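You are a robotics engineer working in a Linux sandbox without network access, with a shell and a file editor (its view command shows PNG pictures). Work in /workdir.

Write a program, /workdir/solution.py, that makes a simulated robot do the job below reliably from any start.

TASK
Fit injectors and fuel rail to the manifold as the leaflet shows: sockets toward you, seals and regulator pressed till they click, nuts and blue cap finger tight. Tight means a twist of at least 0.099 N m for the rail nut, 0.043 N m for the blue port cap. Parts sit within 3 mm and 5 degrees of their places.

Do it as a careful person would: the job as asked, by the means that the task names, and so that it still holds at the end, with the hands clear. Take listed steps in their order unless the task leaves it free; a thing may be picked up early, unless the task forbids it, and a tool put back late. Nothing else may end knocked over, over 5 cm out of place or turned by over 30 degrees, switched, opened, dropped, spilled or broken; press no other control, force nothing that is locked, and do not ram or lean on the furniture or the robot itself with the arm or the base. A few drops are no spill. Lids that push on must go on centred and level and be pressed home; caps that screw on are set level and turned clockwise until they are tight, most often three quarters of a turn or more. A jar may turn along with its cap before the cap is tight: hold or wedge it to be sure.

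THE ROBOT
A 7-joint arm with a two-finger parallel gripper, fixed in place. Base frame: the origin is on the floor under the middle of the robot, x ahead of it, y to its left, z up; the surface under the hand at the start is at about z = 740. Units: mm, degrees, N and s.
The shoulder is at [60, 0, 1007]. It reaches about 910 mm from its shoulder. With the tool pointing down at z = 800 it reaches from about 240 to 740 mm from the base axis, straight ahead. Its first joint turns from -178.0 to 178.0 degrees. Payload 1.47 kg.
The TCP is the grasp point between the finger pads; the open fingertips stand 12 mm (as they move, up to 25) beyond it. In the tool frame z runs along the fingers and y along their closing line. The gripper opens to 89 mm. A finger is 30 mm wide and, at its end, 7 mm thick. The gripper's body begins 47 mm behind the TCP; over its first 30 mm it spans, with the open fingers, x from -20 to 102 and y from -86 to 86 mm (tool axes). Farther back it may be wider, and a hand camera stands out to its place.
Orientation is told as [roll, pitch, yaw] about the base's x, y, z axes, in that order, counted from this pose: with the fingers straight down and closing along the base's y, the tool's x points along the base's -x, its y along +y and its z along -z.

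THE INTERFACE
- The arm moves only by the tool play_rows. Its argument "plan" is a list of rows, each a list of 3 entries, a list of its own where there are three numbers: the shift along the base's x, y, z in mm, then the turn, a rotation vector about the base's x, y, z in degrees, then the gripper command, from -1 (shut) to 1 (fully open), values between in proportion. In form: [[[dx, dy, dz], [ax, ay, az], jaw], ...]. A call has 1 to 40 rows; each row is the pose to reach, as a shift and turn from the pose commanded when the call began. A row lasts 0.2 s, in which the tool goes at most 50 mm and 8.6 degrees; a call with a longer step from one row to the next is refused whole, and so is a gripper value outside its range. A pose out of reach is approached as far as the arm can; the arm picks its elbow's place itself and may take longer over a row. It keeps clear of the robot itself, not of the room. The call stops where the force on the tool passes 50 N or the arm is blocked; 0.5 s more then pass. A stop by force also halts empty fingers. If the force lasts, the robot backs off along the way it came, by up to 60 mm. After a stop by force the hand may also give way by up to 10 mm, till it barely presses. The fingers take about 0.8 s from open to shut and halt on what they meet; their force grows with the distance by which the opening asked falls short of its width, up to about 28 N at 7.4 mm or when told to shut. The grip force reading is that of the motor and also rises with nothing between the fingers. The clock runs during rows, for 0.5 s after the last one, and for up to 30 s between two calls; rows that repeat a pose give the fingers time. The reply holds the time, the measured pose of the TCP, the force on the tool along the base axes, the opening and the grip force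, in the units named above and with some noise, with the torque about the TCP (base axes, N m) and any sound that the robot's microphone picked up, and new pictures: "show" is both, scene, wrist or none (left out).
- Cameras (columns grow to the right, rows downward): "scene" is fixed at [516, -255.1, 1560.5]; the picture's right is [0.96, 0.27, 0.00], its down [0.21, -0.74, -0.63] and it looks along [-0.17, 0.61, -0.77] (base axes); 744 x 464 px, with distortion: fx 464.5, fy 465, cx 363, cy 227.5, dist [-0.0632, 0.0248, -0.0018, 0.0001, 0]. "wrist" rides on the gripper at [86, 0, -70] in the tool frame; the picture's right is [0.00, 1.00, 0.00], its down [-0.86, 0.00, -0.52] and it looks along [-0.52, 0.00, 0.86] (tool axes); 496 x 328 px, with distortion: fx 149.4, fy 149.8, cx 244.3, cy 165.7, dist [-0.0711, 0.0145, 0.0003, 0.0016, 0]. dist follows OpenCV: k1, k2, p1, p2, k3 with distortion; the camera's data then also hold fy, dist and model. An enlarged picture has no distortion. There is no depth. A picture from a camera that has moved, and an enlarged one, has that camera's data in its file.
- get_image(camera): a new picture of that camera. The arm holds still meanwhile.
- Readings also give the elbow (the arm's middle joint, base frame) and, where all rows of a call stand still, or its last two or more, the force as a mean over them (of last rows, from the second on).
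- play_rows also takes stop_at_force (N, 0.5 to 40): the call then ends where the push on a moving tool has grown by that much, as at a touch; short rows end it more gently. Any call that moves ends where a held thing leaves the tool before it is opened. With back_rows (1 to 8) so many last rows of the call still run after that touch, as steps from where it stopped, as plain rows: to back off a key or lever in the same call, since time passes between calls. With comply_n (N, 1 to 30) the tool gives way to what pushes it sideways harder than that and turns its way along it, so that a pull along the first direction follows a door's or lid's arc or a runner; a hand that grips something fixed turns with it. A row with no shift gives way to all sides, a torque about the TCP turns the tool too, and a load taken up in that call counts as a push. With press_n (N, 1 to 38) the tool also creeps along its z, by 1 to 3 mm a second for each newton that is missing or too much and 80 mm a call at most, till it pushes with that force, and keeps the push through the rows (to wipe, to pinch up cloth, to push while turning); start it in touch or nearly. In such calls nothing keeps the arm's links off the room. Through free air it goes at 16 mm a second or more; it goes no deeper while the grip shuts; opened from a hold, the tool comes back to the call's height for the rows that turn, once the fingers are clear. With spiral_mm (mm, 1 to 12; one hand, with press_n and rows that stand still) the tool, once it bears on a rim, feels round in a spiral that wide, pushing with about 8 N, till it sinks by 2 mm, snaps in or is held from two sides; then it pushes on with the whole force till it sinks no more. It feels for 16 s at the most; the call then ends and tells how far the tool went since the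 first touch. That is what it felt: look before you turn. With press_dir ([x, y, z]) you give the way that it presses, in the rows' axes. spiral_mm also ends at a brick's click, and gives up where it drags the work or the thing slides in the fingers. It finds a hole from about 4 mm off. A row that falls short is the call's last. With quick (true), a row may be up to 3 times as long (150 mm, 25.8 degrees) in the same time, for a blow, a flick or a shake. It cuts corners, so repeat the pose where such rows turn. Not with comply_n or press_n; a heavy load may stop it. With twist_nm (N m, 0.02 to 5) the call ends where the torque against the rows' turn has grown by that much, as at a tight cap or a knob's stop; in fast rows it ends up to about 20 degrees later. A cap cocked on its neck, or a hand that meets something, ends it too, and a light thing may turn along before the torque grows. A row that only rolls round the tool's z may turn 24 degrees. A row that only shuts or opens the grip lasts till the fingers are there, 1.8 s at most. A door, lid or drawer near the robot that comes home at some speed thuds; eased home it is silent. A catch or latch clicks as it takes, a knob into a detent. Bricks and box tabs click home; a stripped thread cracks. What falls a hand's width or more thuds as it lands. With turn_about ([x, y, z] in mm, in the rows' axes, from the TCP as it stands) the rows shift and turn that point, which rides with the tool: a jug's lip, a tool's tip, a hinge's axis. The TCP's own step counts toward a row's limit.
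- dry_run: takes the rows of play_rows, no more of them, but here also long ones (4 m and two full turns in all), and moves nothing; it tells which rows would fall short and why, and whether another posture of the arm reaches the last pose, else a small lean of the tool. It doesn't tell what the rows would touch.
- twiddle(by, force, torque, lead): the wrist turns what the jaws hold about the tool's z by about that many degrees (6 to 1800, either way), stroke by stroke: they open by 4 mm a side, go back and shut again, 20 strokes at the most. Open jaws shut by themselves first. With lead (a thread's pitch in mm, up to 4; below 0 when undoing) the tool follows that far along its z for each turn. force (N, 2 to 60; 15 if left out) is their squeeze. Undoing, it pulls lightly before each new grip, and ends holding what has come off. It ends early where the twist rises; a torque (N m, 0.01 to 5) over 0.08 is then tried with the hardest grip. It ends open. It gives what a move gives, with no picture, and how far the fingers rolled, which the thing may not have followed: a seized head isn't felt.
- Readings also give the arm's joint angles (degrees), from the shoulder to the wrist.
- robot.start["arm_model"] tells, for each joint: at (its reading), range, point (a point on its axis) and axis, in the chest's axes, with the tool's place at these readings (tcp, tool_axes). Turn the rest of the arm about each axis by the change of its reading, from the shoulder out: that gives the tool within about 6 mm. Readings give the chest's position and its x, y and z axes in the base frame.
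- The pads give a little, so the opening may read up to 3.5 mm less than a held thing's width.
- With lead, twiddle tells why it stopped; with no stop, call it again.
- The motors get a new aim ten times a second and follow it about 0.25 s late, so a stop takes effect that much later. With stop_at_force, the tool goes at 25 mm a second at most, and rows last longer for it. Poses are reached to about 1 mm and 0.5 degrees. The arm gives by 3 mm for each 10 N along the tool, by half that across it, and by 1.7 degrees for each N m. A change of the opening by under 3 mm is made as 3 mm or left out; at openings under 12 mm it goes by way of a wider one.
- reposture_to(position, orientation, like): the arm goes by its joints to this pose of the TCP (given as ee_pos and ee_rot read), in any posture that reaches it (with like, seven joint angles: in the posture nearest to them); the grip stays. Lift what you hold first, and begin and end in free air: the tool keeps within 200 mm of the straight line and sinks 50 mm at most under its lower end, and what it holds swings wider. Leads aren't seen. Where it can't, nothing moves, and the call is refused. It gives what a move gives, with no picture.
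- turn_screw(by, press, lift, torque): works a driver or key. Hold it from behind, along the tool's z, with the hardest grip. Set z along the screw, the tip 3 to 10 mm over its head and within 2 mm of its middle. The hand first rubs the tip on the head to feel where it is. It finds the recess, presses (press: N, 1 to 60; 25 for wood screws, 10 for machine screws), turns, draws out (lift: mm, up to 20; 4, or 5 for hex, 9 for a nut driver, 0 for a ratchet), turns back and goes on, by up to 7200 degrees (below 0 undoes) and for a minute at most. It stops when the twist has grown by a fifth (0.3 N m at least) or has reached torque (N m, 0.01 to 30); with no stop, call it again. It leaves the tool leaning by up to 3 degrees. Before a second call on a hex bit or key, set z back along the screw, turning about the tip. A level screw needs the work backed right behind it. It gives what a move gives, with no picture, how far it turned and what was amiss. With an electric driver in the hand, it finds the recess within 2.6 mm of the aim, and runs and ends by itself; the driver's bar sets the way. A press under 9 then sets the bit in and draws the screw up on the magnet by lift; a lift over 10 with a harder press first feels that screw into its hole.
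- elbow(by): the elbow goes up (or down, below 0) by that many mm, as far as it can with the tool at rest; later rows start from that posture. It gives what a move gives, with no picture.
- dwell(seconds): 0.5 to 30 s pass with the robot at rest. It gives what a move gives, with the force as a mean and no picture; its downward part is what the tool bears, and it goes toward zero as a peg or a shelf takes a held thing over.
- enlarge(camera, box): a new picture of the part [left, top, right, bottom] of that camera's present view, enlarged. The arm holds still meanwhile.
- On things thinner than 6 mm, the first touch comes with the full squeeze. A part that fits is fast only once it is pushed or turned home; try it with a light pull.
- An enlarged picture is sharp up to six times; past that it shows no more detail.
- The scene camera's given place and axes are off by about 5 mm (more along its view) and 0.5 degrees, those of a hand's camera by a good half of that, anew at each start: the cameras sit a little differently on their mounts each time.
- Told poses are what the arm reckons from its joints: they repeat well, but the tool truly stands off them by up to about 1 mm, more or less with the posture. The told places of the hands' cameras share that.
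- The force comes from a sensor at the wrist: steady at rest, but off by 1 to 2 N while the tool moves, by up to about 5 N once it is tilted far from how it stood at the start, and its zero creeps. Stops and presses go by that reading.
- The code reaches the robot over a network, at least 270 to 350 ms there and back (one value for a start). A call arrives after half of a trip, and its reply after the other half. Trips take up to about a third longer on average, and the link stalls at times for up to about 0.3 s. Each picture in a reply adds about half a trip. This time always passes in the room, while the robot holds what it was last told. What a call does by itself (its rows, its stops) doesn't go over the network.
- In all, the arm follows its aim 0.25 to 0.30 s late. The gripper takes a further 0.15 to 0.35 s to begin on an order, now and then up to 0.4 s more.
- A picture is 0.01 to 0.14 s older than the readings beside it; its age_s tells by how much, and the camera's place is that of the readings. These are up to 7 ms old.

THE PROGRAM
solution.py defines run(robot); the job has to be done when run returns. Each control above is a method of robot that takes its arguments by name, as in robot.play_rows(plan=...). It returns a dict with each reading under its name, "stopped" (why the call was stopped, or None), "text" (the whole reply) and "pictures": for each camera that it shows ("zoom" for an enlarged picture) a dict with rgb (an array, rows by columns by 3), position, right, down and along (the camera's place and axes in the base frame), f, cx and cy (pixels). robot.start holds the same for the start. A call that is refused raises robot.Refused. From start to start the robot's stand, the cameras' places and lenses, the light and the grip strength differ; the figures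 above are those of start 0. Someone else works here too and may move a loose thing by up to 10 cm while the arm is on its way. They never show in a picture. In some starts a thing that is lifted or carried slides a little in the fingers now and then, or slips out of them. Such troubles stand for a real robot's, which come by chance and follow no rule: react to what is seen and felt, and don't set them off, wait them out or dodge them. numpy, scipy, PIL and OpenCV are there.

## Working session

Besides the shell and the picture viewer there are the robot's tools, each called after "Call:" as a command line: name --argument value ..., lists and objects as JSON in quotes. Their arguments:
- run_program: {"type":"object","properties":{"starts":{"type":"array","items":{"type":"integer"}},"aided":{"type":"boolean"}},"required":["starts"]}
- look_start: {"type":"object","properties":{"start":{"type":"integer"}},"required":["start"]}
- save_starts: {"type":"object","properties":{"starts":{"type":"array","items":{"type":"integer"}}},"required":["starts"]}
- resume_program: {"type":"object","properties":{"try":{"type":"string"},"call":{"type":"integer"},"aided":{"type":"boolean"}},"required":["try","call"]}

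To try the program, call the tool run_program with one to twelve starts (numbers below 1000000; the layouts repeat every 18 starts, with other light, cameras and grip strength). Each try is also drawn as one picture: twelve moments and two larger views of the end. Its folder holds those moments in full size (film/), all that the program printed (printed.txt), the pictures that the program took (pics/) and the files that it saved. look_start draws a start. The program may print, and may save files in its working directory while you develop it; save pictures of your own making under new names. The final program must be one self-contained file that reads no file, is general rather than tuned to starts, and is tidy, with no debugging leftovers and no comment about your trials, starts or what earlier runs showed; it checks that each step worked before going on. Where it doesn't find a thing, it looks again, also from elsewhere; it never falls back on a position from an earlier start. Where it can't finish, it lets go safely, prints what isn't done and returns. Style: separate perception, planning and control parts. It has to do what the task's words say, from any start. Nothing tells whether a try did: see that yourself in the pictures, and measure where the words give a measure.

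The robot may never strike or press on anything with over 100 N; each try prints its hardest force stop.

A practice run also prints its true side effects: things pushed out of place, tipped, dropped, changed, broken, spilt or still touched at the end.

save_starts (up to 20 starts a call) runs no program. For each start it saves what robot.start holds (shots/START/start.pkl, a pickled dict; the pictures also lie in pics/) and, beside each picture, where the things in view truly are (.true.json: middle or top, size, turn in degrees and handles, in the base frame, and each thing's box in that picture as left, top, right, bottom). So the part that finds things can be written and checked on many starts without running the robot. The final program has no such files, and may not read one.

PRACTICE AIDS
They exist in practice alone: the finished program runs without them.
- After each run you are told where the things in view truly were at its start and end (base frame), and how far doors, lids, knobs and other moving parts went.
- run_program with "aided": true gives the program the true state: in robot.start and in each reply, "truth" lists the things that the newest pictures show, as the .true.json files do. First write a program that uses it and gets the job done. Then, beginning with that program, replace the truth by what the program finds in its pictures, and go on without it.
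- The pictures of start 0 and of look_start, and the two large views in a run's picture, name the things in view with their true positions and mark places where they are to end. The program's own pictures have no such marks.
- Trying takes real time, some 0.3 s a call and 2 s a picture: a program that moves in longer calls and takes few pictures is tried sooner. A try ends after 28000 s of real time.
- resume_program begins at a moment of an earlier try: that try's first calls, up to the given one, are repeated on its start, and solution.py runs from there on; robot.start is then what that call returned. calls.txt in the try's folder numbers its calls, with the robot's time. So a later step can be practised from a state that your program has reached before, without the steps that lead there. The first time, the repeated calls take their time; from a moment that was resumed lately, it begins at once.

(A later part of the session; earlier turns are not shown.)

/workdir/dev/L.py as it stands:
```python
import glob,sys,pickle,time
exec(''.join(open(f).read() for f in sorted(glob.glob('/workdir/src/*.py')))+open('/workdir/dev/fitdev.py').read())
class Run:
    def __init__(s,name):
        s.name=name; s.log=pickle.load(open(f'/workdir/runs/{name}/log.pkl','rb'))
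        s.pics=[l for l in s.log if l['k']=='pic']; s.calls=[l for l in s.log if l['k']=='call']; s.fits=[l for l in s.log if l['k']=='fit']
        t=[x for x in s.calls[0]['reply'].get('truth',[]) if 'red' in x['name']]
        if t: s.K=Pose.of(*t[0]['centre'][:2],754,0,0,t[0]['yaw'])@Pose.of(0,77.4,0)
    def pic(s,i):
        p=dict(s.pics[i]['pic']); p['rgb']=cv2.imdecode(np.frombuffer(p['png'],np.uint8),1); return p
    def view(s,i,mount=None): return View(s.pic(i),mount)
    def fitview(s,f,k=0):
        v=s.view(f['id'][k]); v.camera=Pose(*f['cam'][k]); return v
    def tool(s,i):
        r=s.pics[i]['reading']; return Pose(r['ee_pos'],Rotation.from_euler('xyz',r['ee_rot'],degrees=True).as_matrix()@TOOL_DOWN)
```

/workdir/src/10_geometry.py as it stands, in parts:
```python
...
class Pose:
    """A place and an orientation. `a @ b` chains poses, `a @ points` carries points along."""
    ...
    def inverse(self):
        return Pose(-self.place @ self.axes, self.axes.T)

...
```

```bash
cd /workdir; cat > dev/calls.py <<'E'
exec(open('/workdir/dev/L.py').read())
R=Run(sys.argv[1]); a,b=int(sys.argv[2]),int(sys.argv[3])
for c in R.calls[a:b+1]:
    r=c['reply']
    if 'ee_pos' not in r: print(c['call'],c['name'],[i for i,p in enumerate(R.pics) if p['call']==c['call']]); continue
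    K=Pose(*r['K']); kw=dict(c['kw']); pl=kw.pop('plan',None)
    print(c['call'],c['stack'][-1:],f"t{r['time']}",K.inverse()@r['ee_pos'],'F',np.array(r.get('mean force',r['ft_force']))@K.axes,'w',r['grip_width'],r['grip_force'],(len(pl),np.array(pl[-1][0])@K.axes) if pl else '',kw or '',(r['stopped'] or '')[:int(sys.argv[4]) if len(sys.argv)>4 else 45],[l for l in r['text'].split('\n') if l.startswith('heard')] or '')
E
python dev/calls.py 016_start0 43 62 | cut -c1-230; python dev/calls.py 016_start0 138 151 200 | cut -c1-400
```

```text
43 enlarge [21]
44 ['examine'] t93.0 [-206.17  100.3   104.78] F [-0.81  0.32 -0.04] w 34.4 0.1 (12, array([-85.89,   0.14,  -3.91]))   
45 enlarge [22]
46 ['pick_up'] t97.3 [-206.17  100.3   104.68] F [-0.35  0.16  0.02] w 34.4 0.0 (6, array([0.56, 0.26, 0.34]))   
47 ['pick_up'] t101.4 [-205.77  101.22   30.88] F [-0.3   0.28  0.2 ] w 34.4 0.1 (16, array([  0.13,   0.1 , -74.44])) {'stop_at_force': 5.0}  
48 ['pick_up'] t103.8 [-205.77  101.22   30.88] F [-0.3   0.14  0.44] w 20.9 2.3 (1, array([0., 0., 0.]))  stopped in row 1: the held thing left the too 
49 ['pick_up'] t105.8 [-205.92  100.96   50.98] F [-0.26  0.14  0.1 ] w 18.8 2.7 (5, array([ 0.,  0., 20.]))   
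50 ['set_in'] t111.9 [-123.97    0.31  108.48] F [-0.49  0.15  0.2 ] w 18.8 2.9 (25, array([  81.27, -100.71,   57.95]))   
51 enlarge [23]
52 ['set_in'] t114.0 [-124.07    2.42  100.98] F [-0.26  0.14  0.1 ] w 18.8 2.7 (3, array([ 0.42,  1.96, -8.27]))   
53 ['set_in'] t116.4 [-124.25    2.52   92.28] F [-0.43  0.46  0.7 ] w 22.0 10.1 (7, array([  0.02,  -0.01, -10.12])) {'stop_at_force': 5.0} stopped in row 7: the force on the tool chang 
54 [] t117.9 [-124.16    2.47   92.18] F [-0.34  0.35  0.3 ] w 34.0 0.1 (1, array([0., 0., 0.]))   
55 [] t119.8 [-124.36    3.15  144.38] F [-0.09  0.05  0.1 ] w 34.4 0.1 (5, array([ 0.  ,  0.  , 51.88]))   
56 ['press_home'] t121.5 [-124.36    3.15  144.18] F [-0.25  0.19  0.07] w 0.0 21.2 (1, array([0., 0., 0.]))   
57 ['press_home'] t128.4 [-124.52    0.16   99.78] F [-0.26  0.14  0.1 ] w 0.0 20.7 (29, array([ -0.55,  -2.42, -44.79]))   
58 ['press_home'] t130.4 [-124.9     0.71   96.78] F [-0.43  0.46  0.6 ] w 0.0 21.2 (8, array([-0.08,  0.03, -9.09])) {'stop_at_force': 5.0} stopped in row 6: the force on the tool chang 
59 ['press_home'] t131.9 [-124.94    0.84   96.48] F [ 0.62 -1.74  5.36] w 0.0 21.0 (3, array([-0.06,  0.11, -3.5 ]))   
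60 ['press_home'] t133.4 [-124.94    0.84   96.28] F [ 0.5  -2.23  9.99] w 0.0 21.2 (3, array([ 0.31, -0.66, -3.5 ]))   
61 ['press_home'] t134.8 [-124.86    1.6    96.38] F [ 1.91 -2.79 16.84] w 0.0 21.9 (3, array([ 0.27, -0.83, -3.5 ]))   
62 ['press_home'] t136.3 [-124.78    1.55   96.28] F [ 1.78 -4.04 21.26] w 0.0 21.1 (3, array([ 0.76, -1.03, -3.5 ]))   
138 ['press_home'] t309.4 [42.61  0.45 99.88] F [-0.38  0.55  0.3 ] w 0.0 20.9 (6, array([ -0.49,  -1.15, -44.44]))   
139 ['press_home'] t311.5 [42.59  0.01 94.48] F [-0.48  0.38  0.3 ] w 0.0 20.9 (7, array([-0.08,  0.01, -8.96])) {'stop_at_force': 5.0} stopped in row 6: the force on the tool changed by as much as was asked; the commanded pose now lies on the row's line, as far along as the tool got ['heard: snap']
140 ['press_home'] t313.0 [42.26  0.65 93.98] F [-0.12 -2.16  5.62] w 0.0 21.4 (3, array([-0.03, -0.06, -3.5 ]))   
141 ['press_home'] t314.5 [42.26  0.65 93.88] F [ 0.31 -3.7  11.34] w 0.0 22.3 (3, array([ 0.09, -0.95, -3.5 ]))   
142 ['press_home'] t316.0 [42.26  0.65 93.78] F [-0.16 -5.15 17.94] w 0.0 22.0 (3, array([ 0.24, -1.49, -3.5 ]))   
143 ['press_home'] t317.5 [42.21  0.56 93.78] F [ 0.23 -4.31 22.77] w 0.0 21.8 (3, array([ 0.08, -2.  , -3.5 ]))   
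144 ['press_home'] t319.0 [42.25  0.42 93.78] F [-0.41 -2.57 26.77] w 0.0 22.9 (3, array([ 0.21, -1.7 , -3.5 ]))   
145 ['press_home'] t320.5 [42.29  0.29 93.68] F [ 0.11 -4.41 33.94] w 0.0 21.8 (3, array([-0.01, -1.09, -3.5 ]))   
146 ['press_home'] t322.0 [42.29  0.29 93.68] F [ 0.7  -5.08 39.02] w 0.0 21.6 (3, array([ 0.17, -1.74, -3.5 ]))   
147 ['press_home'] t323.5 [42.33  0.15 93.68] F [ 0.14 -4.55 44.87] w 0.0 22.0 (3, array([ 0.38, -1.97, -3.5 ]))   
148 ['press_home'] t325.1 [42.37  0.01 93.68] F [-0.75 -1.57 44.65] w 0.0 21.9 (3, array([ 0.18, -1.79, -1.09]))   
149 ['press_home'] t326.6 [42.28  0.06 93.68] F [-0.68 -2.23 46.49] w 0.0 22.0 (3, array([-0.13, -0.74, -1.19]))   
150 ['press_home'] t329.5 [ 42.11   1.41 102.38] F [-0.44  0.24  0.  ] w 0.0 21.1 (10, array([-1.48, 14.01, 37.83]))   
151 get_image [44]
```

```bash
cd /workdir; python dev/calls.py 016_start1 172 176 | cut -c1-200;python dev/calls.py 016_start1 189 193 | cut -c1-200; cat > /tmp/a.py <<'E'
exec(open('/workdir/dev/L.py').read())
R=Run('016_start1')
for n in (175,192):
    c=R.calls[n]; K=Pose(*c['reply']['K']); print([ (np.array(p[0])@K.axes).round().tolist() for p in c['kw']['plan'][:7]]); print(c['reply']['text'].split('chest axes')[1][50:])
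import re
for s in (0,7):
    R=Run(f'016_start{s}')
    for c in R.calls:
        t=c['reply'].get('stopped') or ''
        if t and 'as much as was asked' not in t: print(s,c['call'],c['stack'],t)
    print(s,max((np.linalg.norm(c['reply']['ft_force']),c['call']) for c in R.calls if 'ft_force' in c['reply']))
print(R.calls[58]['reply']['text'])
# in-hand truth
for s in (3,7,8):
    R=Run(f'016_start{s}')
    for f in R.fits:
        if f['stack'][-1]=='look_at_load' and 'INJ' in f['shape']:
            c=R.calls[f['call']]; tool=R.tool(f['id'][0]); P=Pose(*f['pose'])
            T=min([t for t in c['reply']['truth'] if t['name']=='yellow injector'],key=lambda t:np.linalg.norm(t['centre']-tool.place))
            print(s,f['id'],tool.inverse()@T['centre'],T['tilt'],'fit',tool.inverse()@(P@(0,-6.5,34)),round(f['support'],2))
E
python /tmp/a.py
```

```text
172 ['pick_up'] t357.9 [-263.31  -51.4    62.81] F [-0.27  0.23  0.1 ] w 32.7 0.1 (11, array([  0.06,   0.02, -45.82])) {'stop_at_force': 5.0}  
173 ['pick_up'] t359.6 [-263.34  -51.3    63.01] F [-0.24  0.26  0.14] w 20.5 28.0 (1, array([0., 0., 0.]))   
174 ['pick_up'] t361.4 [-263.24  -51.28   83.21] F [-0.15  0.16 -0.1 ] w 20.5 27.8 (5, array([ 0.,  0., 20.]))   
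175 ['set_in'] t363.0 [-246.32  -45.71  142.71] F [-0.06  0.19  0.1 ] w 0.0 22.4 (11, array([138.24,  50.1 ,  64.88]))  stopped in row 4: the held thing left the too 
176 ['recover'] t364.3 [-246.06  -45.53  142.81] F [-0.2   0.16 -0.08] w 0.0 22.6 (2, array([0., 0., 0.]))   
189 ['pick_up'] t401.4 [-263.62   -1.25   63.01] F [-0.32  0.01  0.2 ] w 32.7 0.1 (11, array([ -0.  ,   0.04, -45.91])) {'stop_at_force': 5.0}  
190 ['pick_up'] t403.1 [-263.64   -1.15   63.21] F [-0.23  0.07  0.25] w 20.5 27.8 (1, array([0., 0., 0.]))   
191 ['pick_up'] t404.9 [-263.11   -0.48   83.41] F [-0.25  0.14 -0.6 ] w 20.5 28.0 (5, array([ 0.,  0., 20.]))   
192 ['set_in'] t406.6 [-229.28   -1.31  144.71] F [ 0.22 -0.04  0.  ] w 0.0 22.6 (12, array([138.04,   0.02,  64.4 ]))  stopped in row 5: the held thing left the too 
193 ['recover'] t407.9 [-229.43   -1.14  144.81] F [-0.2   0.05  0.13] w 0.0 22.7 (2, array([0., 0., 0.]))   
[[0.0, 0.0, 29.0], [0.0, 0.0, 59.0], [0.0, 0.0, 59.0], [28.0, 10.0, 61.0], [55.0, 20.0, 63.0], [83.0, 30.0, 65.0], [111.0, 40.0, 68.0]]
0]]
stopped in row 4: the held thing left the tool; the commanded pose is now the measured one
[[0.0, 0.0, 29.0], [0.0, 0.0, 58.0], [0.0, 0.0, 58.0], [30.0, 0.0, 61.0], [60.0, 0.0, 64.0], [91.0, 0.0, 67.0], [121.0, 0.0, 70.0]]
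0]]
stopped in row 5: the held thing left the tool; the commanded pose is now the measured one
0 48 ['pick_up'] stopped in row 1: the held thing left the tool; the commanded pose is now the measured one
0 66 ['press_home'] stopped in row 3: the force on the tool passed its limit at 89 N (the readings are from after the stop); the commanded pose is now the measured one
0 (np.float64(46.65458176856803), 149)
7 123 ['press_home'] stopped in row 3: the force on the tool passed its limit at 50 N (the readings are from after the stop); the commanded pose is now the measured one
7 (np.float64(18.10938982958841), 153)
time: 126.3
ee_pos: [350.1, 382.1, 848.8]
ee_rot: [0.2, 0.0, -61.1]
ft_force: [-0.3, -0.3, 1.0]
torque: [-0.03, -0.01, 0.0]
grip_width: 0.0
grip_force: 21.7
joint angles: [49.4, 11.0, 3.6, 124.4, -1.1, 44.5, -65.3]
elbow: [127.1, 83.9, 1285.0]
joints allow a turn about the tool's z of: [250.0, -110.0]
chest position: [0.0, -0.0, 1007.1]
chest axes: [[1.0, 0.0, 0.0], [0.0, 1.0, 0.0], [0.0, 0.0, 1.0]]
stopped in row 6: the force on the tool changed by as much as was asked; the commanded pose now lies on the row's line, as far along as the tool got
3 [50] [-5.96  0.4  27.41] 0 fit [-6.29  0.58 27.7 ] 0.56
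3 [51] [-6.5   0.27 27.61] 0 fit [-6.02  0.66 27.69] 0.54
3 [52] [-6.62  0.15 31.01] 2 fit [-6.06  0.65 31.43] 0.56
3 [53] [-6.21 -0.24 30.84] 0 fit [-6.17  0.69 31.5 ] 0.59
7 [52] [-5.72 -0.3  25.72] 0 fit [-5.51 -0.54 27.18] 0.58
7 [53] [-6.23 -0.06 25.4 ] 0 fit [-5.78 -0.49 26.75] 0.59
7 [54] [-6.9 -0.1 25.2] 0 fit [-5.48 -0.42 26.7 ] 0.6
7 [55] [-6.05  0.03 25.1 ] 0 fit [-5.53 -0.44 26.67] 0.58
7 [62] [-6.97 -0.21 26.2 ] 0 fit [-5.89 -0.69 27.26] 0.55
7 [69] [-7.3   0.16 25.2 ] 0 fit [-5.9  -0.32 26.34] 0.56
7 [76] [-6.26 -0.02 28.3 ] 1 fit [-5.69 -0.35 29.35] 0.56
7 [77] [-6.62 -0.11 28.61] 0 fit [-5.88 -0.33 29.74] 0.56
8 [51] [-6.39 -0.86 28.92] 2 fit [-5.72 -0.43 30.65] 0.59
8 [58] [-7.26 -0.06 25.01] 0 fit [-6.03 -0.35 26.91] 0.55
8 [65] [-7.12 -0.34 26.39] 0 fit [-5.84 -0.38 27.56] 0.54
8 [72] [-6.56 -0.08 25.61] 0 fit [-6.18 -0.26 27.44] 0.58
8 [73] [-6.35 -0.77 26.21] 0 fit [-5.96 -0.23 27.51] 0.58
8 [74] [-6.26 -0.59 26.47] 0 fit [-5.96 -0.26 27.47] 0.56
8 [75] [-6.58  0.01 26.3 ] 0 fit [-5.74 -0.31 27.52] 0.56
```

View /workdir/runs/016_start1/film.png

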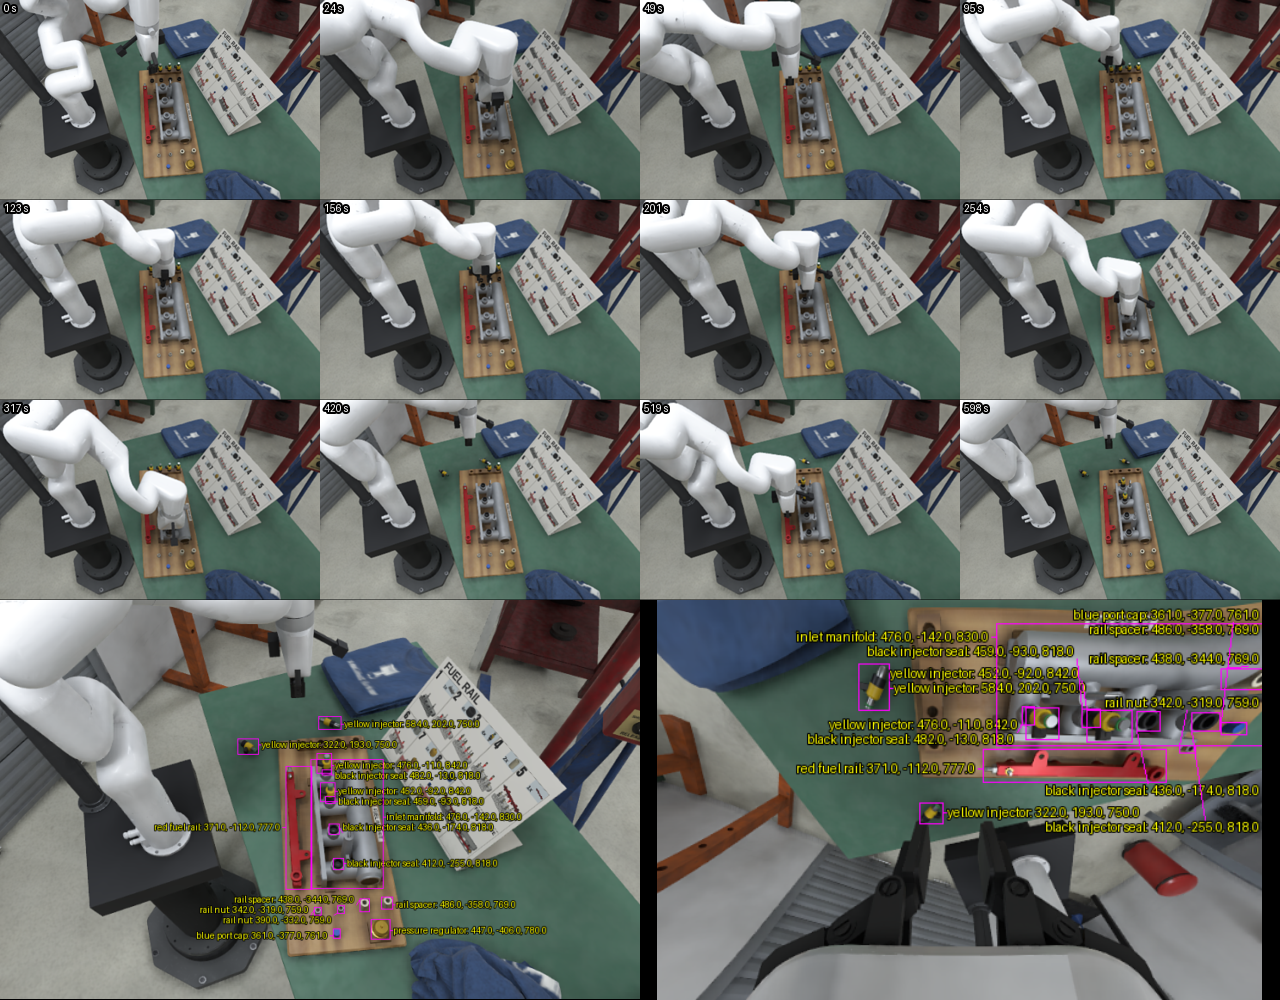

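```bash
cd /workdir; wc -l src/*.py dev/*.py; cat src/10_geometry.py src/20_kit.py
```

```text
  232 src/10_geometry.py
  180 src/20_kit.py
  177 src/30_view.py
  145 src/35_find.py
  177 src/40_plan.py
  146 src/50_arm.py
  274 src/60_fitter.py
   15 dev/L.py
    7 dev/calls.py
   21 dev/dims.py
   13 dev/e1.py
   41 dev/e2.py
   23 dev/e3.py
   27 dev/e4.py
   16 dev/e5.py
   27 dev/e6.py
   14 dev/e7.py
   12 dev/e8.py
   19 dev/e9.py
   42 dev/fitdev.py
   76 dev/hook.py
   71 dev/lib0.py
   16 dev/mont.py
   18 dev/plan_test.py
   10 dev/show.py
   87 dev/tools.py
   38 dev/x1.py
   13 dev/x2.py
 1937 total
"""Fits seals, injectors, spacers, fuel rail, nuts, regulator and port cap to the manifold.

The file has five parts: geometry, the kit's drawings, perception, planning and control.
Lengths are in mm, angles in degrees, forces in N and torques in N m.
"""
import itertools
import re
from dataclasses import dataclass, field, replace

import cv2
import numpy as np
from scipy.optimize import least_squares
from scipy.spatial.transform import Rotation


# ======================================================================================
# Geometry
# ======================================================================================

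UP = np.array([0.0, 0.0, 1.0])


def turn(rotation_vector):
    return Rotation.from_rotvec(np.asarray(rotation_vector, float), degrees=True).as_matrix()


def turn_between(start, end):
    """The rotation vector that takes one orientation to another."""
    return Rotation.from_matrix(end @ start.T).as_rotvec(degrees=True)


def wrapped(angle, period=360.0):
    return (angle + period / 2) % period - period / 2


def unit(vectors):
    return vectors / (np.linalg.norm(vectors, axis=-1, keepdims=True) + 1e-12)


class Pose:
    """A place and an orientation. `a @ b` chains poses, `a @ points` carries points along."""

    def __init__(self, place=(0, 0, 0), axes=None):
        self.place = np.array(place, float)
        self.axes = np.eye(3) if axes is None else np.array(axes, float)

    @staticmethod
    def of(x=0.0, y=0.0, z=0.0, rx=0.0, ry=0.0, rz=0.0):
        return Pose((x, y, z), turn((rx, ry, rz)))

    def __matmul__(self, other):
        if isinstance(other, Pose):
            return Pose(self @ other.place, self.axes @ other.axes)
        return np.asarray(other, float) @ self.axes.T + self.place

    def inverse(self):
        return Pose(-self.place @ self.axes, self.axes.T)

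    def shifted(self, shift):
        return Pose(self.place + shift, self.axes)

    def raised(self, height):
        return self.shifted(height * UP)

    def at_height(self, height):
        return self.raised(height - self.place[2])

    @property
    def heading(self):
        return float(np.degrees(np.arctan2(self.axes[1, 0], self.axes[0, 0])))

    @property
    def lean(self):
        return float(np.degrees(np.arccos(np.clip(self.axes[2, 2], -1, 1))))


def circle(radius, height, count=48, centre=(0.0, 0.0)):
    """Points on a level circle, and the tangents there."""
    angles = np.arange(count) * 2 * np.pi / count
    cos, sin = np.cos(angles), np.sin(angles)
    points = np.stack([centre[0] + radius * cos, centre[1] + radius * sin, np.full(count, height)], 1)
    return points, np.stack([-sin, cos, np.zeros(count)], 1)


def line(start, end, spacing=1.0):
    """Points on a straight line, and the tangents there."""
    start, end = np.array(start, float), np.array(end, float)
    count = max(1, int(round(np.linalg.norm(end - start) / spacing)))
    points = start + np.outer((np.arange(count) + 0.5) / count, end - start)
    return points, np.tile(unit(end - start), (count, 1))


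def joined(curves):
    points, tangents = zip(*curves)
    return np.concatenate(points), np.concatenate(tangents)


class Lathe:
    """A solid of revolution about z, given by the (radius, height) corners of its section."""

    CELL = 0.1

    def __init__(self, *section, centre=(0.0, 0.0), plain=()):
        """`plain` lists the heights of corners that show as no edge."""
        self.section = np.array(section, float)
        self.centre = np.array([*centre, 0.0])
        self.plain = plain
        self.radius = self.section[:, 0].max()
        self.foot, self.top = self.section[:, 1].min(), self.section[:, 1].max()
        cells = np.round((self.section - [0, self.foot]) / self.CELL).astype(np.int32) + [0, 1]
        filled = np.zeros((cells[:, 1].max() + 2, cells[:, 0].max() + 2), np.uint8)
        cv2.fillPoly(filled, [cells], 1)
        self.filled = cv2.erode(filled, np.ones((3, 3), np.uint8)).astype(bool)

    def contains(self, points):
        points = points - self.centre
        column = np.round(np.hypot(points[..., 0], points[..., 1]) / self.CELL).astype(int)
        row = np.round((points[..., 2] - self.foot) / self.CELL).astype(int) + 1
        rows, columns = self.filled.shape
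        return self.filled[np.clip(row, 0, rows - 1), np.minimum(column, columns - 1)]

    def curves(self, eye):
        """The corners' circles and the flanks' outlines as they appear from `eye`."""
        eye = eye - self.centre
        curves = [circle(r, z, int(np.clip(6 * r, 24, 64)), self.centre)
                  for r, z in self.section if r > 0 and z not in self.plain]
        distance, bearing = np.hypot(eye[0], eye[1]), np.arctan2(eye[1], eye[0])
        for (r0, z0), (r1, z1) in zip(self.section, self.section[1:]):
            if z1 - z0 < 1.5 or r0 == 0:
                continue
            reach = r0 - (r1 - r0) / (z1 - z0) * (z0 - eye[2])
            if abs(reach) < 0.95 * distance:
                for angle in bearing + np.array([-1, 1]) * np.arccos(reach / distance):
                    out = np.array([np.cos(angle), np.sin(angle), 0.0])
                    curves.append(line(self.centre + r0 * out + z0 * UP, self.centre + r1 * out + z1 * UP))
        return curves


class Prism:
    """A convex polygon drawn out along z; `pose` sets it in its part."""

    def __init__(self, corners, foot, top, pose=None):
        self.corners, self.foot, self.top = np.array(corners, float), foot, top
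        self.pose = pose or Pose()
        sides = unit(np.roll(self.corners, -1, 0) - self.corners)
        self.normals = np.stack([sides[:, 1], -sides[:, 0]], 1)
        self.offsets = (self.normals * self.corners).sum(1)

    @staticmethod
    def box(x, y, z, pose=None):
        return Prism([(x[0], y[0]), (x[1], y[0]), (x[1], y[1]), (x[0], y[1])], *z, pose)

    @staticmethod
    def hexagon(across_flats, foot, top, pose=None):
        angles = np.radians(30 + 60 * np.arange(6))
        return Prism(np.stack([np.cos(angles), np.sin(angles)], 1) * across_flats / np.sqrt(3), foot, top, pose)

    def contains(self, points):
        points = self.pose.inverse() @ points
        inside = (points[..., :2] @ self.normals.T < self.offsets - 0.1).all(-1)
        return inside & (points[..., 2] > self.foot + 0.1) & (points[..., 2] < self.top - 0.1)

    def rim(self, height):
        return [line((*a, height), (*b, height)) for a, b in zip(self.corners, np.roll(self.corners, -1, 0))]

    def curves(self, eye):
        curves = self.rim(self.foot) + self.rim(self.top) + [line((*a, self.foot), (*a, self.top)) for a in self.corners]
        return [(self.pose @ points, tangents @ self.pose.axes.T) for points, tangents in curves]


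class Shape:
    """A part's solids with further edges on them; `screens` hide edges and show none of their own."""

    SIGHT_STEPS = np.concatenate([np.arange(0.4, 6, 0.4), np.arange(6, 70, 1.5)])

    def __init__(self, *solids, edges=(), screens=()):
        self.solids, self.edges, self.screens = list(solids), list(edges), list(screens)

    def outline(self, eye, blocked=None):
        """The edge points that can be seen from `eye`, and the tangents there."""
        points, tangents = joined(self.edges + [c for solid in self.solids for c in solid.curves(eye)])
        sight = points[:, None] + self.SIGHT_STEPS[:, None] * unit(eye - points)[:, None]
        hidden = np.zeros(len(points), bool) if blocked is None else blocked(sight).any(1)
        for solid in self.solids + self.screens:
            hidden |= solid.contains(sight).any(1)
        return points[~hidden], tangents[~hidden]


@dataclass
class Block:
    """A box that something takes up. With a radius it is grown sideways, so that a point becomes a post."""
    x: tuple
    y: tuple
    z: tuple
    radius: float = 0.0
    pose: Pose = field(default_factory=Pose)

    @staticmethod
    def post(radius, foot, top, x=0.0, y=0.0):
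        return Block((x, x), (y, y), (foot, top), radius)

    def carried(self, pose):
        return replace(self, pose=pose @ self.pose)

    def distance(self, points):
        """How far the points are outside the block; below zero for those inside."""
        def combined(a, b):
            return np.hypot(np.maximum(a, 0), np.maximum(b, 0)) + np.minimum(np.maximum(a, b), 0)

        spans = np.array([self.x, self.y, self.z], float)
        beyond = np.abs(self.pose.inverse() @ points - spans.mean(1)) - np.ptp(spans, axis=1) / 2
        return combined(combined(beyond[..., 0], beyond[..., 1]) - self.radius, beyond[..., 2])

    def skin(self, spacing=6.0):
        """Points all over the block's surface."""
        spans = np.array([self.x, self.y, self.z], float) + np.outer([1, 1, 0], [-self.radius, self.radius])
        steps = [np.linspace(low, high, int(np.ceil((high - low) / spacing)) + 1) for low, high in spans]
        points = np.stack(np.meshgrid(*steps), -1).reshape(-1, 3)
        return self.pose @ points[(points[..., None] == spans).any((1, 2))]


def screen_of(blocks, margin=0.0):
    """A function that tells which points lie deeper than the margin in one of the blocks."""
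    def blocked(points):
        middle = points.reshape(-1, 3).mean(0)
        reach = np.linalg.norm(points - middle, axis=-1).max()
        inside = np.zeros(points.shape[:-1], bool)
        for block in blocks:
            if block.distance(middle) < reach:
                inside |= block.distance(points) < -margin
        return inside
    return blocked


# ======================================================================================
# Drawings of the kit and the hand
#
# The manifold's frame has its origin on the board, under the middle of the row of seats,
# with x along that row and y away from the robot. A part's origin is the middle of its foot.
# ======================================================================================

TABLE_HEIGHT = 740.0
BOARD_THICKNESS = 14.0
SEAT_XS, SEAT_TOP = (-126, -42, 42, 126), 61.6
STUD_XS, STUD_Y, STUD_TOP = (-84, 84), 26.0, 153.0
PORT_X, SOCKET_X, RAIL_HOME = -136.0, 136.0, 109.0

BOARD = Block((-290, 290), (-118, 127), (-BOARD_THICKNESS, 0))
MANIFOLD = Block((-150, 150), (-32, 98), (0, SEAT_TOP))
PLENUM = Block((-164, 162), (30, 98), (0, 70))
TABLE = Block((-900, 900), (-900, 900), (-200, -BOARD_THICKNESS))
LEAFLET = [Block((-120, 430), (0.45 * top - 25, 250), (0, top), pose=Pose.of(-260, 170, -14, rz=15.7))
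           for top in range(40, 321, 40)]
HOLDERS = [Block((-278, -250), (-64, 116), (0, 18)), Block((240, 284), (53, 97), (0, 13))]
STUD_POSTS = [Block.post(radius, 0, top, x, STUD_Y) for x in STUD_XS for radius, top in ((11, 106), (4, STUD_TOP))]
FIXTURES = [TABLE, BOARD, MANIFOLD, PLENUM, *STUD_POSTS, *LEAFLET]


def threaded_pin(length, top=0.0, centre=(0.0, 0.0)):
    section = (0, -length), (4, -length), (4, -2.6), (2.6, 0), (0, 0)
    return Lathe(*np.add(section, (0, top)), centre=centre, plain=(top - length,))


def port_solids(top=0.0, x=0.0):
    return [threaded_pin(10, top, (x, 0)), Prism.hexagon(12.3, top - 14, top - 10, Pose((x, 0, 0)))]


def socket_solid(top=0.0, x=0.0):
    section = (0, -10), (12.75, -10), (12.75, -0.5), (12.3, 0), (7.5, 0), (6.1, -1.3), (6.1, -8), (0, -8)
    return Lathe(*np.add(section, (0, top)), centre=(x, 0), plain=(top - 8,))


def rail_shape():
    lengthwise = Pose(axes=[[0, 0, 1], [1, 0, 0], [0, 1, 0]])
    section = [(-10, 14), (10, 14), (10, 29.7), (8.2, 31.5), (-8.2, 31.5), (-10, 29.7)]
    arc = circle(11, 0, 10, (0, STUD_Y))[0][:6, :2]
    ears = [Prism(np.array([(-13.2, 9), (13.2, 9), *arc]) + (x, 0), 27, 32) for x in STUD_XS]
    return Shape(Prism(section, -154, 154, lengthwise), *ears, *port_solids(46, PORT_X), socket_solid(41.3, SOCKET_X),
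                 edges=[circle(4.5, 32, 32, (x, STUD_Y)) for x in STUD_XS])


# Landmarks that show where parts go; the origin of each is the middle of its top.
SEAT = Shape(edges=[circle(radius, 0, 64) for radius in (14.65, 12.15)])
STUD = Shape(threaded_pin(11))
PORT = Shape(*port_solids())
SOCKET = Shape(socket_solid())
SEAT_ROW = Shape(edges=[circle(radius, SEAT_TOP, 32, (x, 0)) for x in SEAT_XS for radius in (14.65, 12.15)])


@dataclass(eq=False)
class Part:
    name: str
    shape: Shape
    bulk: list                  # blocks that it takes up
    tint: str                   # the colour of its face
    face: Block                 # what it shows from above, at the block's top
    width: float                # between the fingers
    grip_height: float          # of the fingertips above its foot
    hole: float = 0.0           # the radius of the hole in its face
    stand: float = 0.0          # of its foot above the board, as it is laid out
    grip_turns: tuple = ()      # the tool's headings against its own at which it can be gripped; any, if none
    keyed: bool = False         # whether it has to face one way in its place
    soft: bool = False
    contrast: float = 0.5       # the least by which its face stands out in its tint
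    grain: float = 1.0          # how finely to look for its face

    @property
    def top(self):
        return max(block.z[1] for block in self.bulk)

    @property
    def face_height(self):
        return self.face.z[1]


SEAL = Part(
    "seal", Shape(Lathe((7.1, 0), (10, 0), (11, 1), (11, 11), (10.1, 12), (8.6, 12), (7.1, 10.5), plain=(0,))),
    [Block.post(11, 0, 12)], "black", Block.post(11, 0, 12), width=22, grip_height=5.3, hole=7, soft=True)
INJECTOR = Part(
    "injector",
    Shape(Lathe((0, 16), (10, 16), (10, 29.5), (10.5, 29.501), (10.5, 46.8), (8, 50), (6, 50.001), (6, 60.5),
                (7.2, 61.5), (7.2, 63), (6, 64), (6, 68), (0, 68)),
          Prism.box((-7.5, 7.5), (0, 22), (-4.1, 4.1), Pose.of(0, -21.2, 45.4, rx=-28))),
    [Block.post(6.5, 0, 68), Block.post(10.5, 16, 50), Block((-7.5, 7.5), (-23.5, 0), (35, 50))],
    "yellow", Block.post(10.5, 0, 45), width=21, grip_height=35.5, stand=2, grip_turns=(90, -90), keyed=True,
    contrast=0.2)
SPACER = Part(
    "spacer", Shape(Lathe((4.4, 0), (9, 0), (9, 29.4), (8.5, 30), (5.6, 30), (4.4, 28.7))),
    [Block.post(9, 0, 30)], "cream", Block.post(9, 0, 30), width=18, grip_height=14, hole=5)
RAIL = Part(
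    "rail", rail_shape(),
    [Block((-154, 154), (-10, 10), (14, 32)), Block((-180, -154), (-6, 6), (17, 29)),
     Block.post(4, 32, 46, PORT_X), Block.post(13, 32, 41, SOCKET_X),
     *[Block.post(10, 0, 14, x) for x in SEAT_XS], *[Block((x - 12, x + 12), (10, 37), (27, 32)) for x in STUD_XS]],
    "red", Block((-154, 154), (-10, 10), (0, 31.5)), width=20, grip_height=11.3, grip_turns=(0, 180), keyed=True,
    grain=2.5)
NUT = Part(
    "nut", Shape(Lathe((0, 0), (7.7, 0), (7.7, 1), (0, 1), plain=(0,)), screens=[Prism.hexagon(13, 1, 10.3)],
                 edges=[circle(4.1, 11, 40), *Prism.hexagon(11.8, 0, 11).rim(11), *Prism.hexagon(13, 0, 2).rim(2)]),
    [Block.post(7.7, 0, 11)], "steel", Block.post(6.2, 0, 11), width=13, grip_height=3.5, hole=4.2,
    grip_turns=(30, 90, 150, -30, -90, -150))
REGULATOR = Part(
    "regulator", Shape(Lathe((0, 10), (17, 10), (17, 19.5), (18.9, 20), (18.9, 22.1), (17, 22.7), (17, 34), (13, 38),
                             (2.5, 38.001), (2.5, 48), (0, 48))),
    [Block.post(6, 0, 10), Block.post(18, 10, 38), Block.post(2.5, 38, 48)],
    "gold", Block.post(18, 0, 32), width=35, grip_height=22, stand=2)
CAP = Part(
    "blue cap", Shape(Lathe((0, 0), (7.8, 0), (7.8, 15), (0, 15))),
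    [Block.post(8, 0, 15)], "blue", Block.post(8, 0, 13), width=16, grip_height=5.2)
PARTS_BY_SIZE = [RAIL, INJECTOR, REGULATOR, SPACER, SEAL, CAP, NUT]


@dataclass
class Snap:
    """A push fit: the fingertips, this far open, press on the part at this height above its foot."""
    opening: float
    height: float


@dataclass
class Thread:
    pitch: float
    torque: float


@dataclass(eq=False)
class Slot:
    name: str
    part: Part
    home: tuple                 # where the part's foot ends, in the manifold's frame
    landmark: Shape
    marks: list                 # where the landmarks are, in the manifold's frame
    entry: float                # how far above home the foot is when the part starts to go on
    rest: float = 0.0           # how far above home it comes to rest before it is pressed or screwed
    fastening: Snap | Thread | None = None


# The leaflet's steps, in its order.
SLOTS = [
    *[Slot(f"seal {n}", SEAL, (x, 0, 58), SEAT, [(x, 0, SEAT_TOP)], 4, 1, Snap(0, 12))
      for n, x in enumerate(SEAT_XS, 1)],
    *[Slot(f"injector {n}", INJECTOR, (x, 0, 54), SEAL.shape, [(x, 0, 58)], 16) for n, x in enumerate(SEAT_XS, 1)],
    *[Slot(f"spacer {n}", SPACER, (x, STUD_Y, 106), STUD, [(x, STUD_Y, STUD_TOP)], 47)
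      for n, x in enumerate(STUD_XS, 1)],
    Slot("rail", RAIL, (0, 0, RAIL_HOME), STUD, [(x, STUD_Y, STUD_TOP) for x in STUD_XS], 17),
    *[Slot(f"nut {n}", NUT, (x, STUD_Y, 141), STUD, [(x, STUD_Y, STUD_TOP)], 12, 7.5, Thread(1.25, 0.15))
      for n, x in enumerate(STUD_XS, 1)],
    Slot("regulator", REGULATOR, (SOCKET_X, 0, 142), SOCKET, [(SOCKET_X, 0, RAIL_HOME + 41.3)], 9, 1, Snap(11, 38)),
    Slot("blue cap", CAP, (PORT_X, 0, 145.5), PORT, [(PORT_X, 0, RAIL_HOME + 46)], 10, 3, Thread(1.0, 0.065)),
]

# Where the hand camera is told to sit in the tool's frame, and the tool's axes when it points down.
CAMERA_PLACE = np.array([86.0, 0.0, -70.0])
TOOL_DOWN = np.diag([-1.0, 1.0, -1.0])
FULL_OPENING = 89.0
SHOULDER = np.array([60.0, 0.0, 1007.0])
WRIST_BEHIND, WRIST_ASIDE = 247.0, 76.0
MOST_STRETCH, MOST_WRIST_ANGLE = 628.0, 150.0


def fingertip_reach(opening):
    """How far the fingertips stand beyond the TCP."""
    return float(np.interp(opening, [0, 13, 22, 35, 45, 60, 89], [24, 24.8, 25.2, 24.3, 23.2, 20.9, 11.7]))


def hand_blocks(opening):
    """What the hand takes up, in the tool's frame."""
    tip, half = fingertip_reach(opening), opening / 2
    finger = [((-11, 11), 8, (tip - 14, tip)), ((-13, 13), 14, (tip - 40, tip - 14)), ((-14, 14), 41, (-47, tip - 40))]
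    return [Block((-22, 22), (-58, 58), (-110, -47)), Block((22, 70), (-15, 15), (-100, -65)),
            Block((70, 102), (-15, 15), (-87, -53)),
            *[Block(x, y, z) for x, thickness, z in finger for y in ((half, half + thickness), (-half - thickness, -half))]]
```

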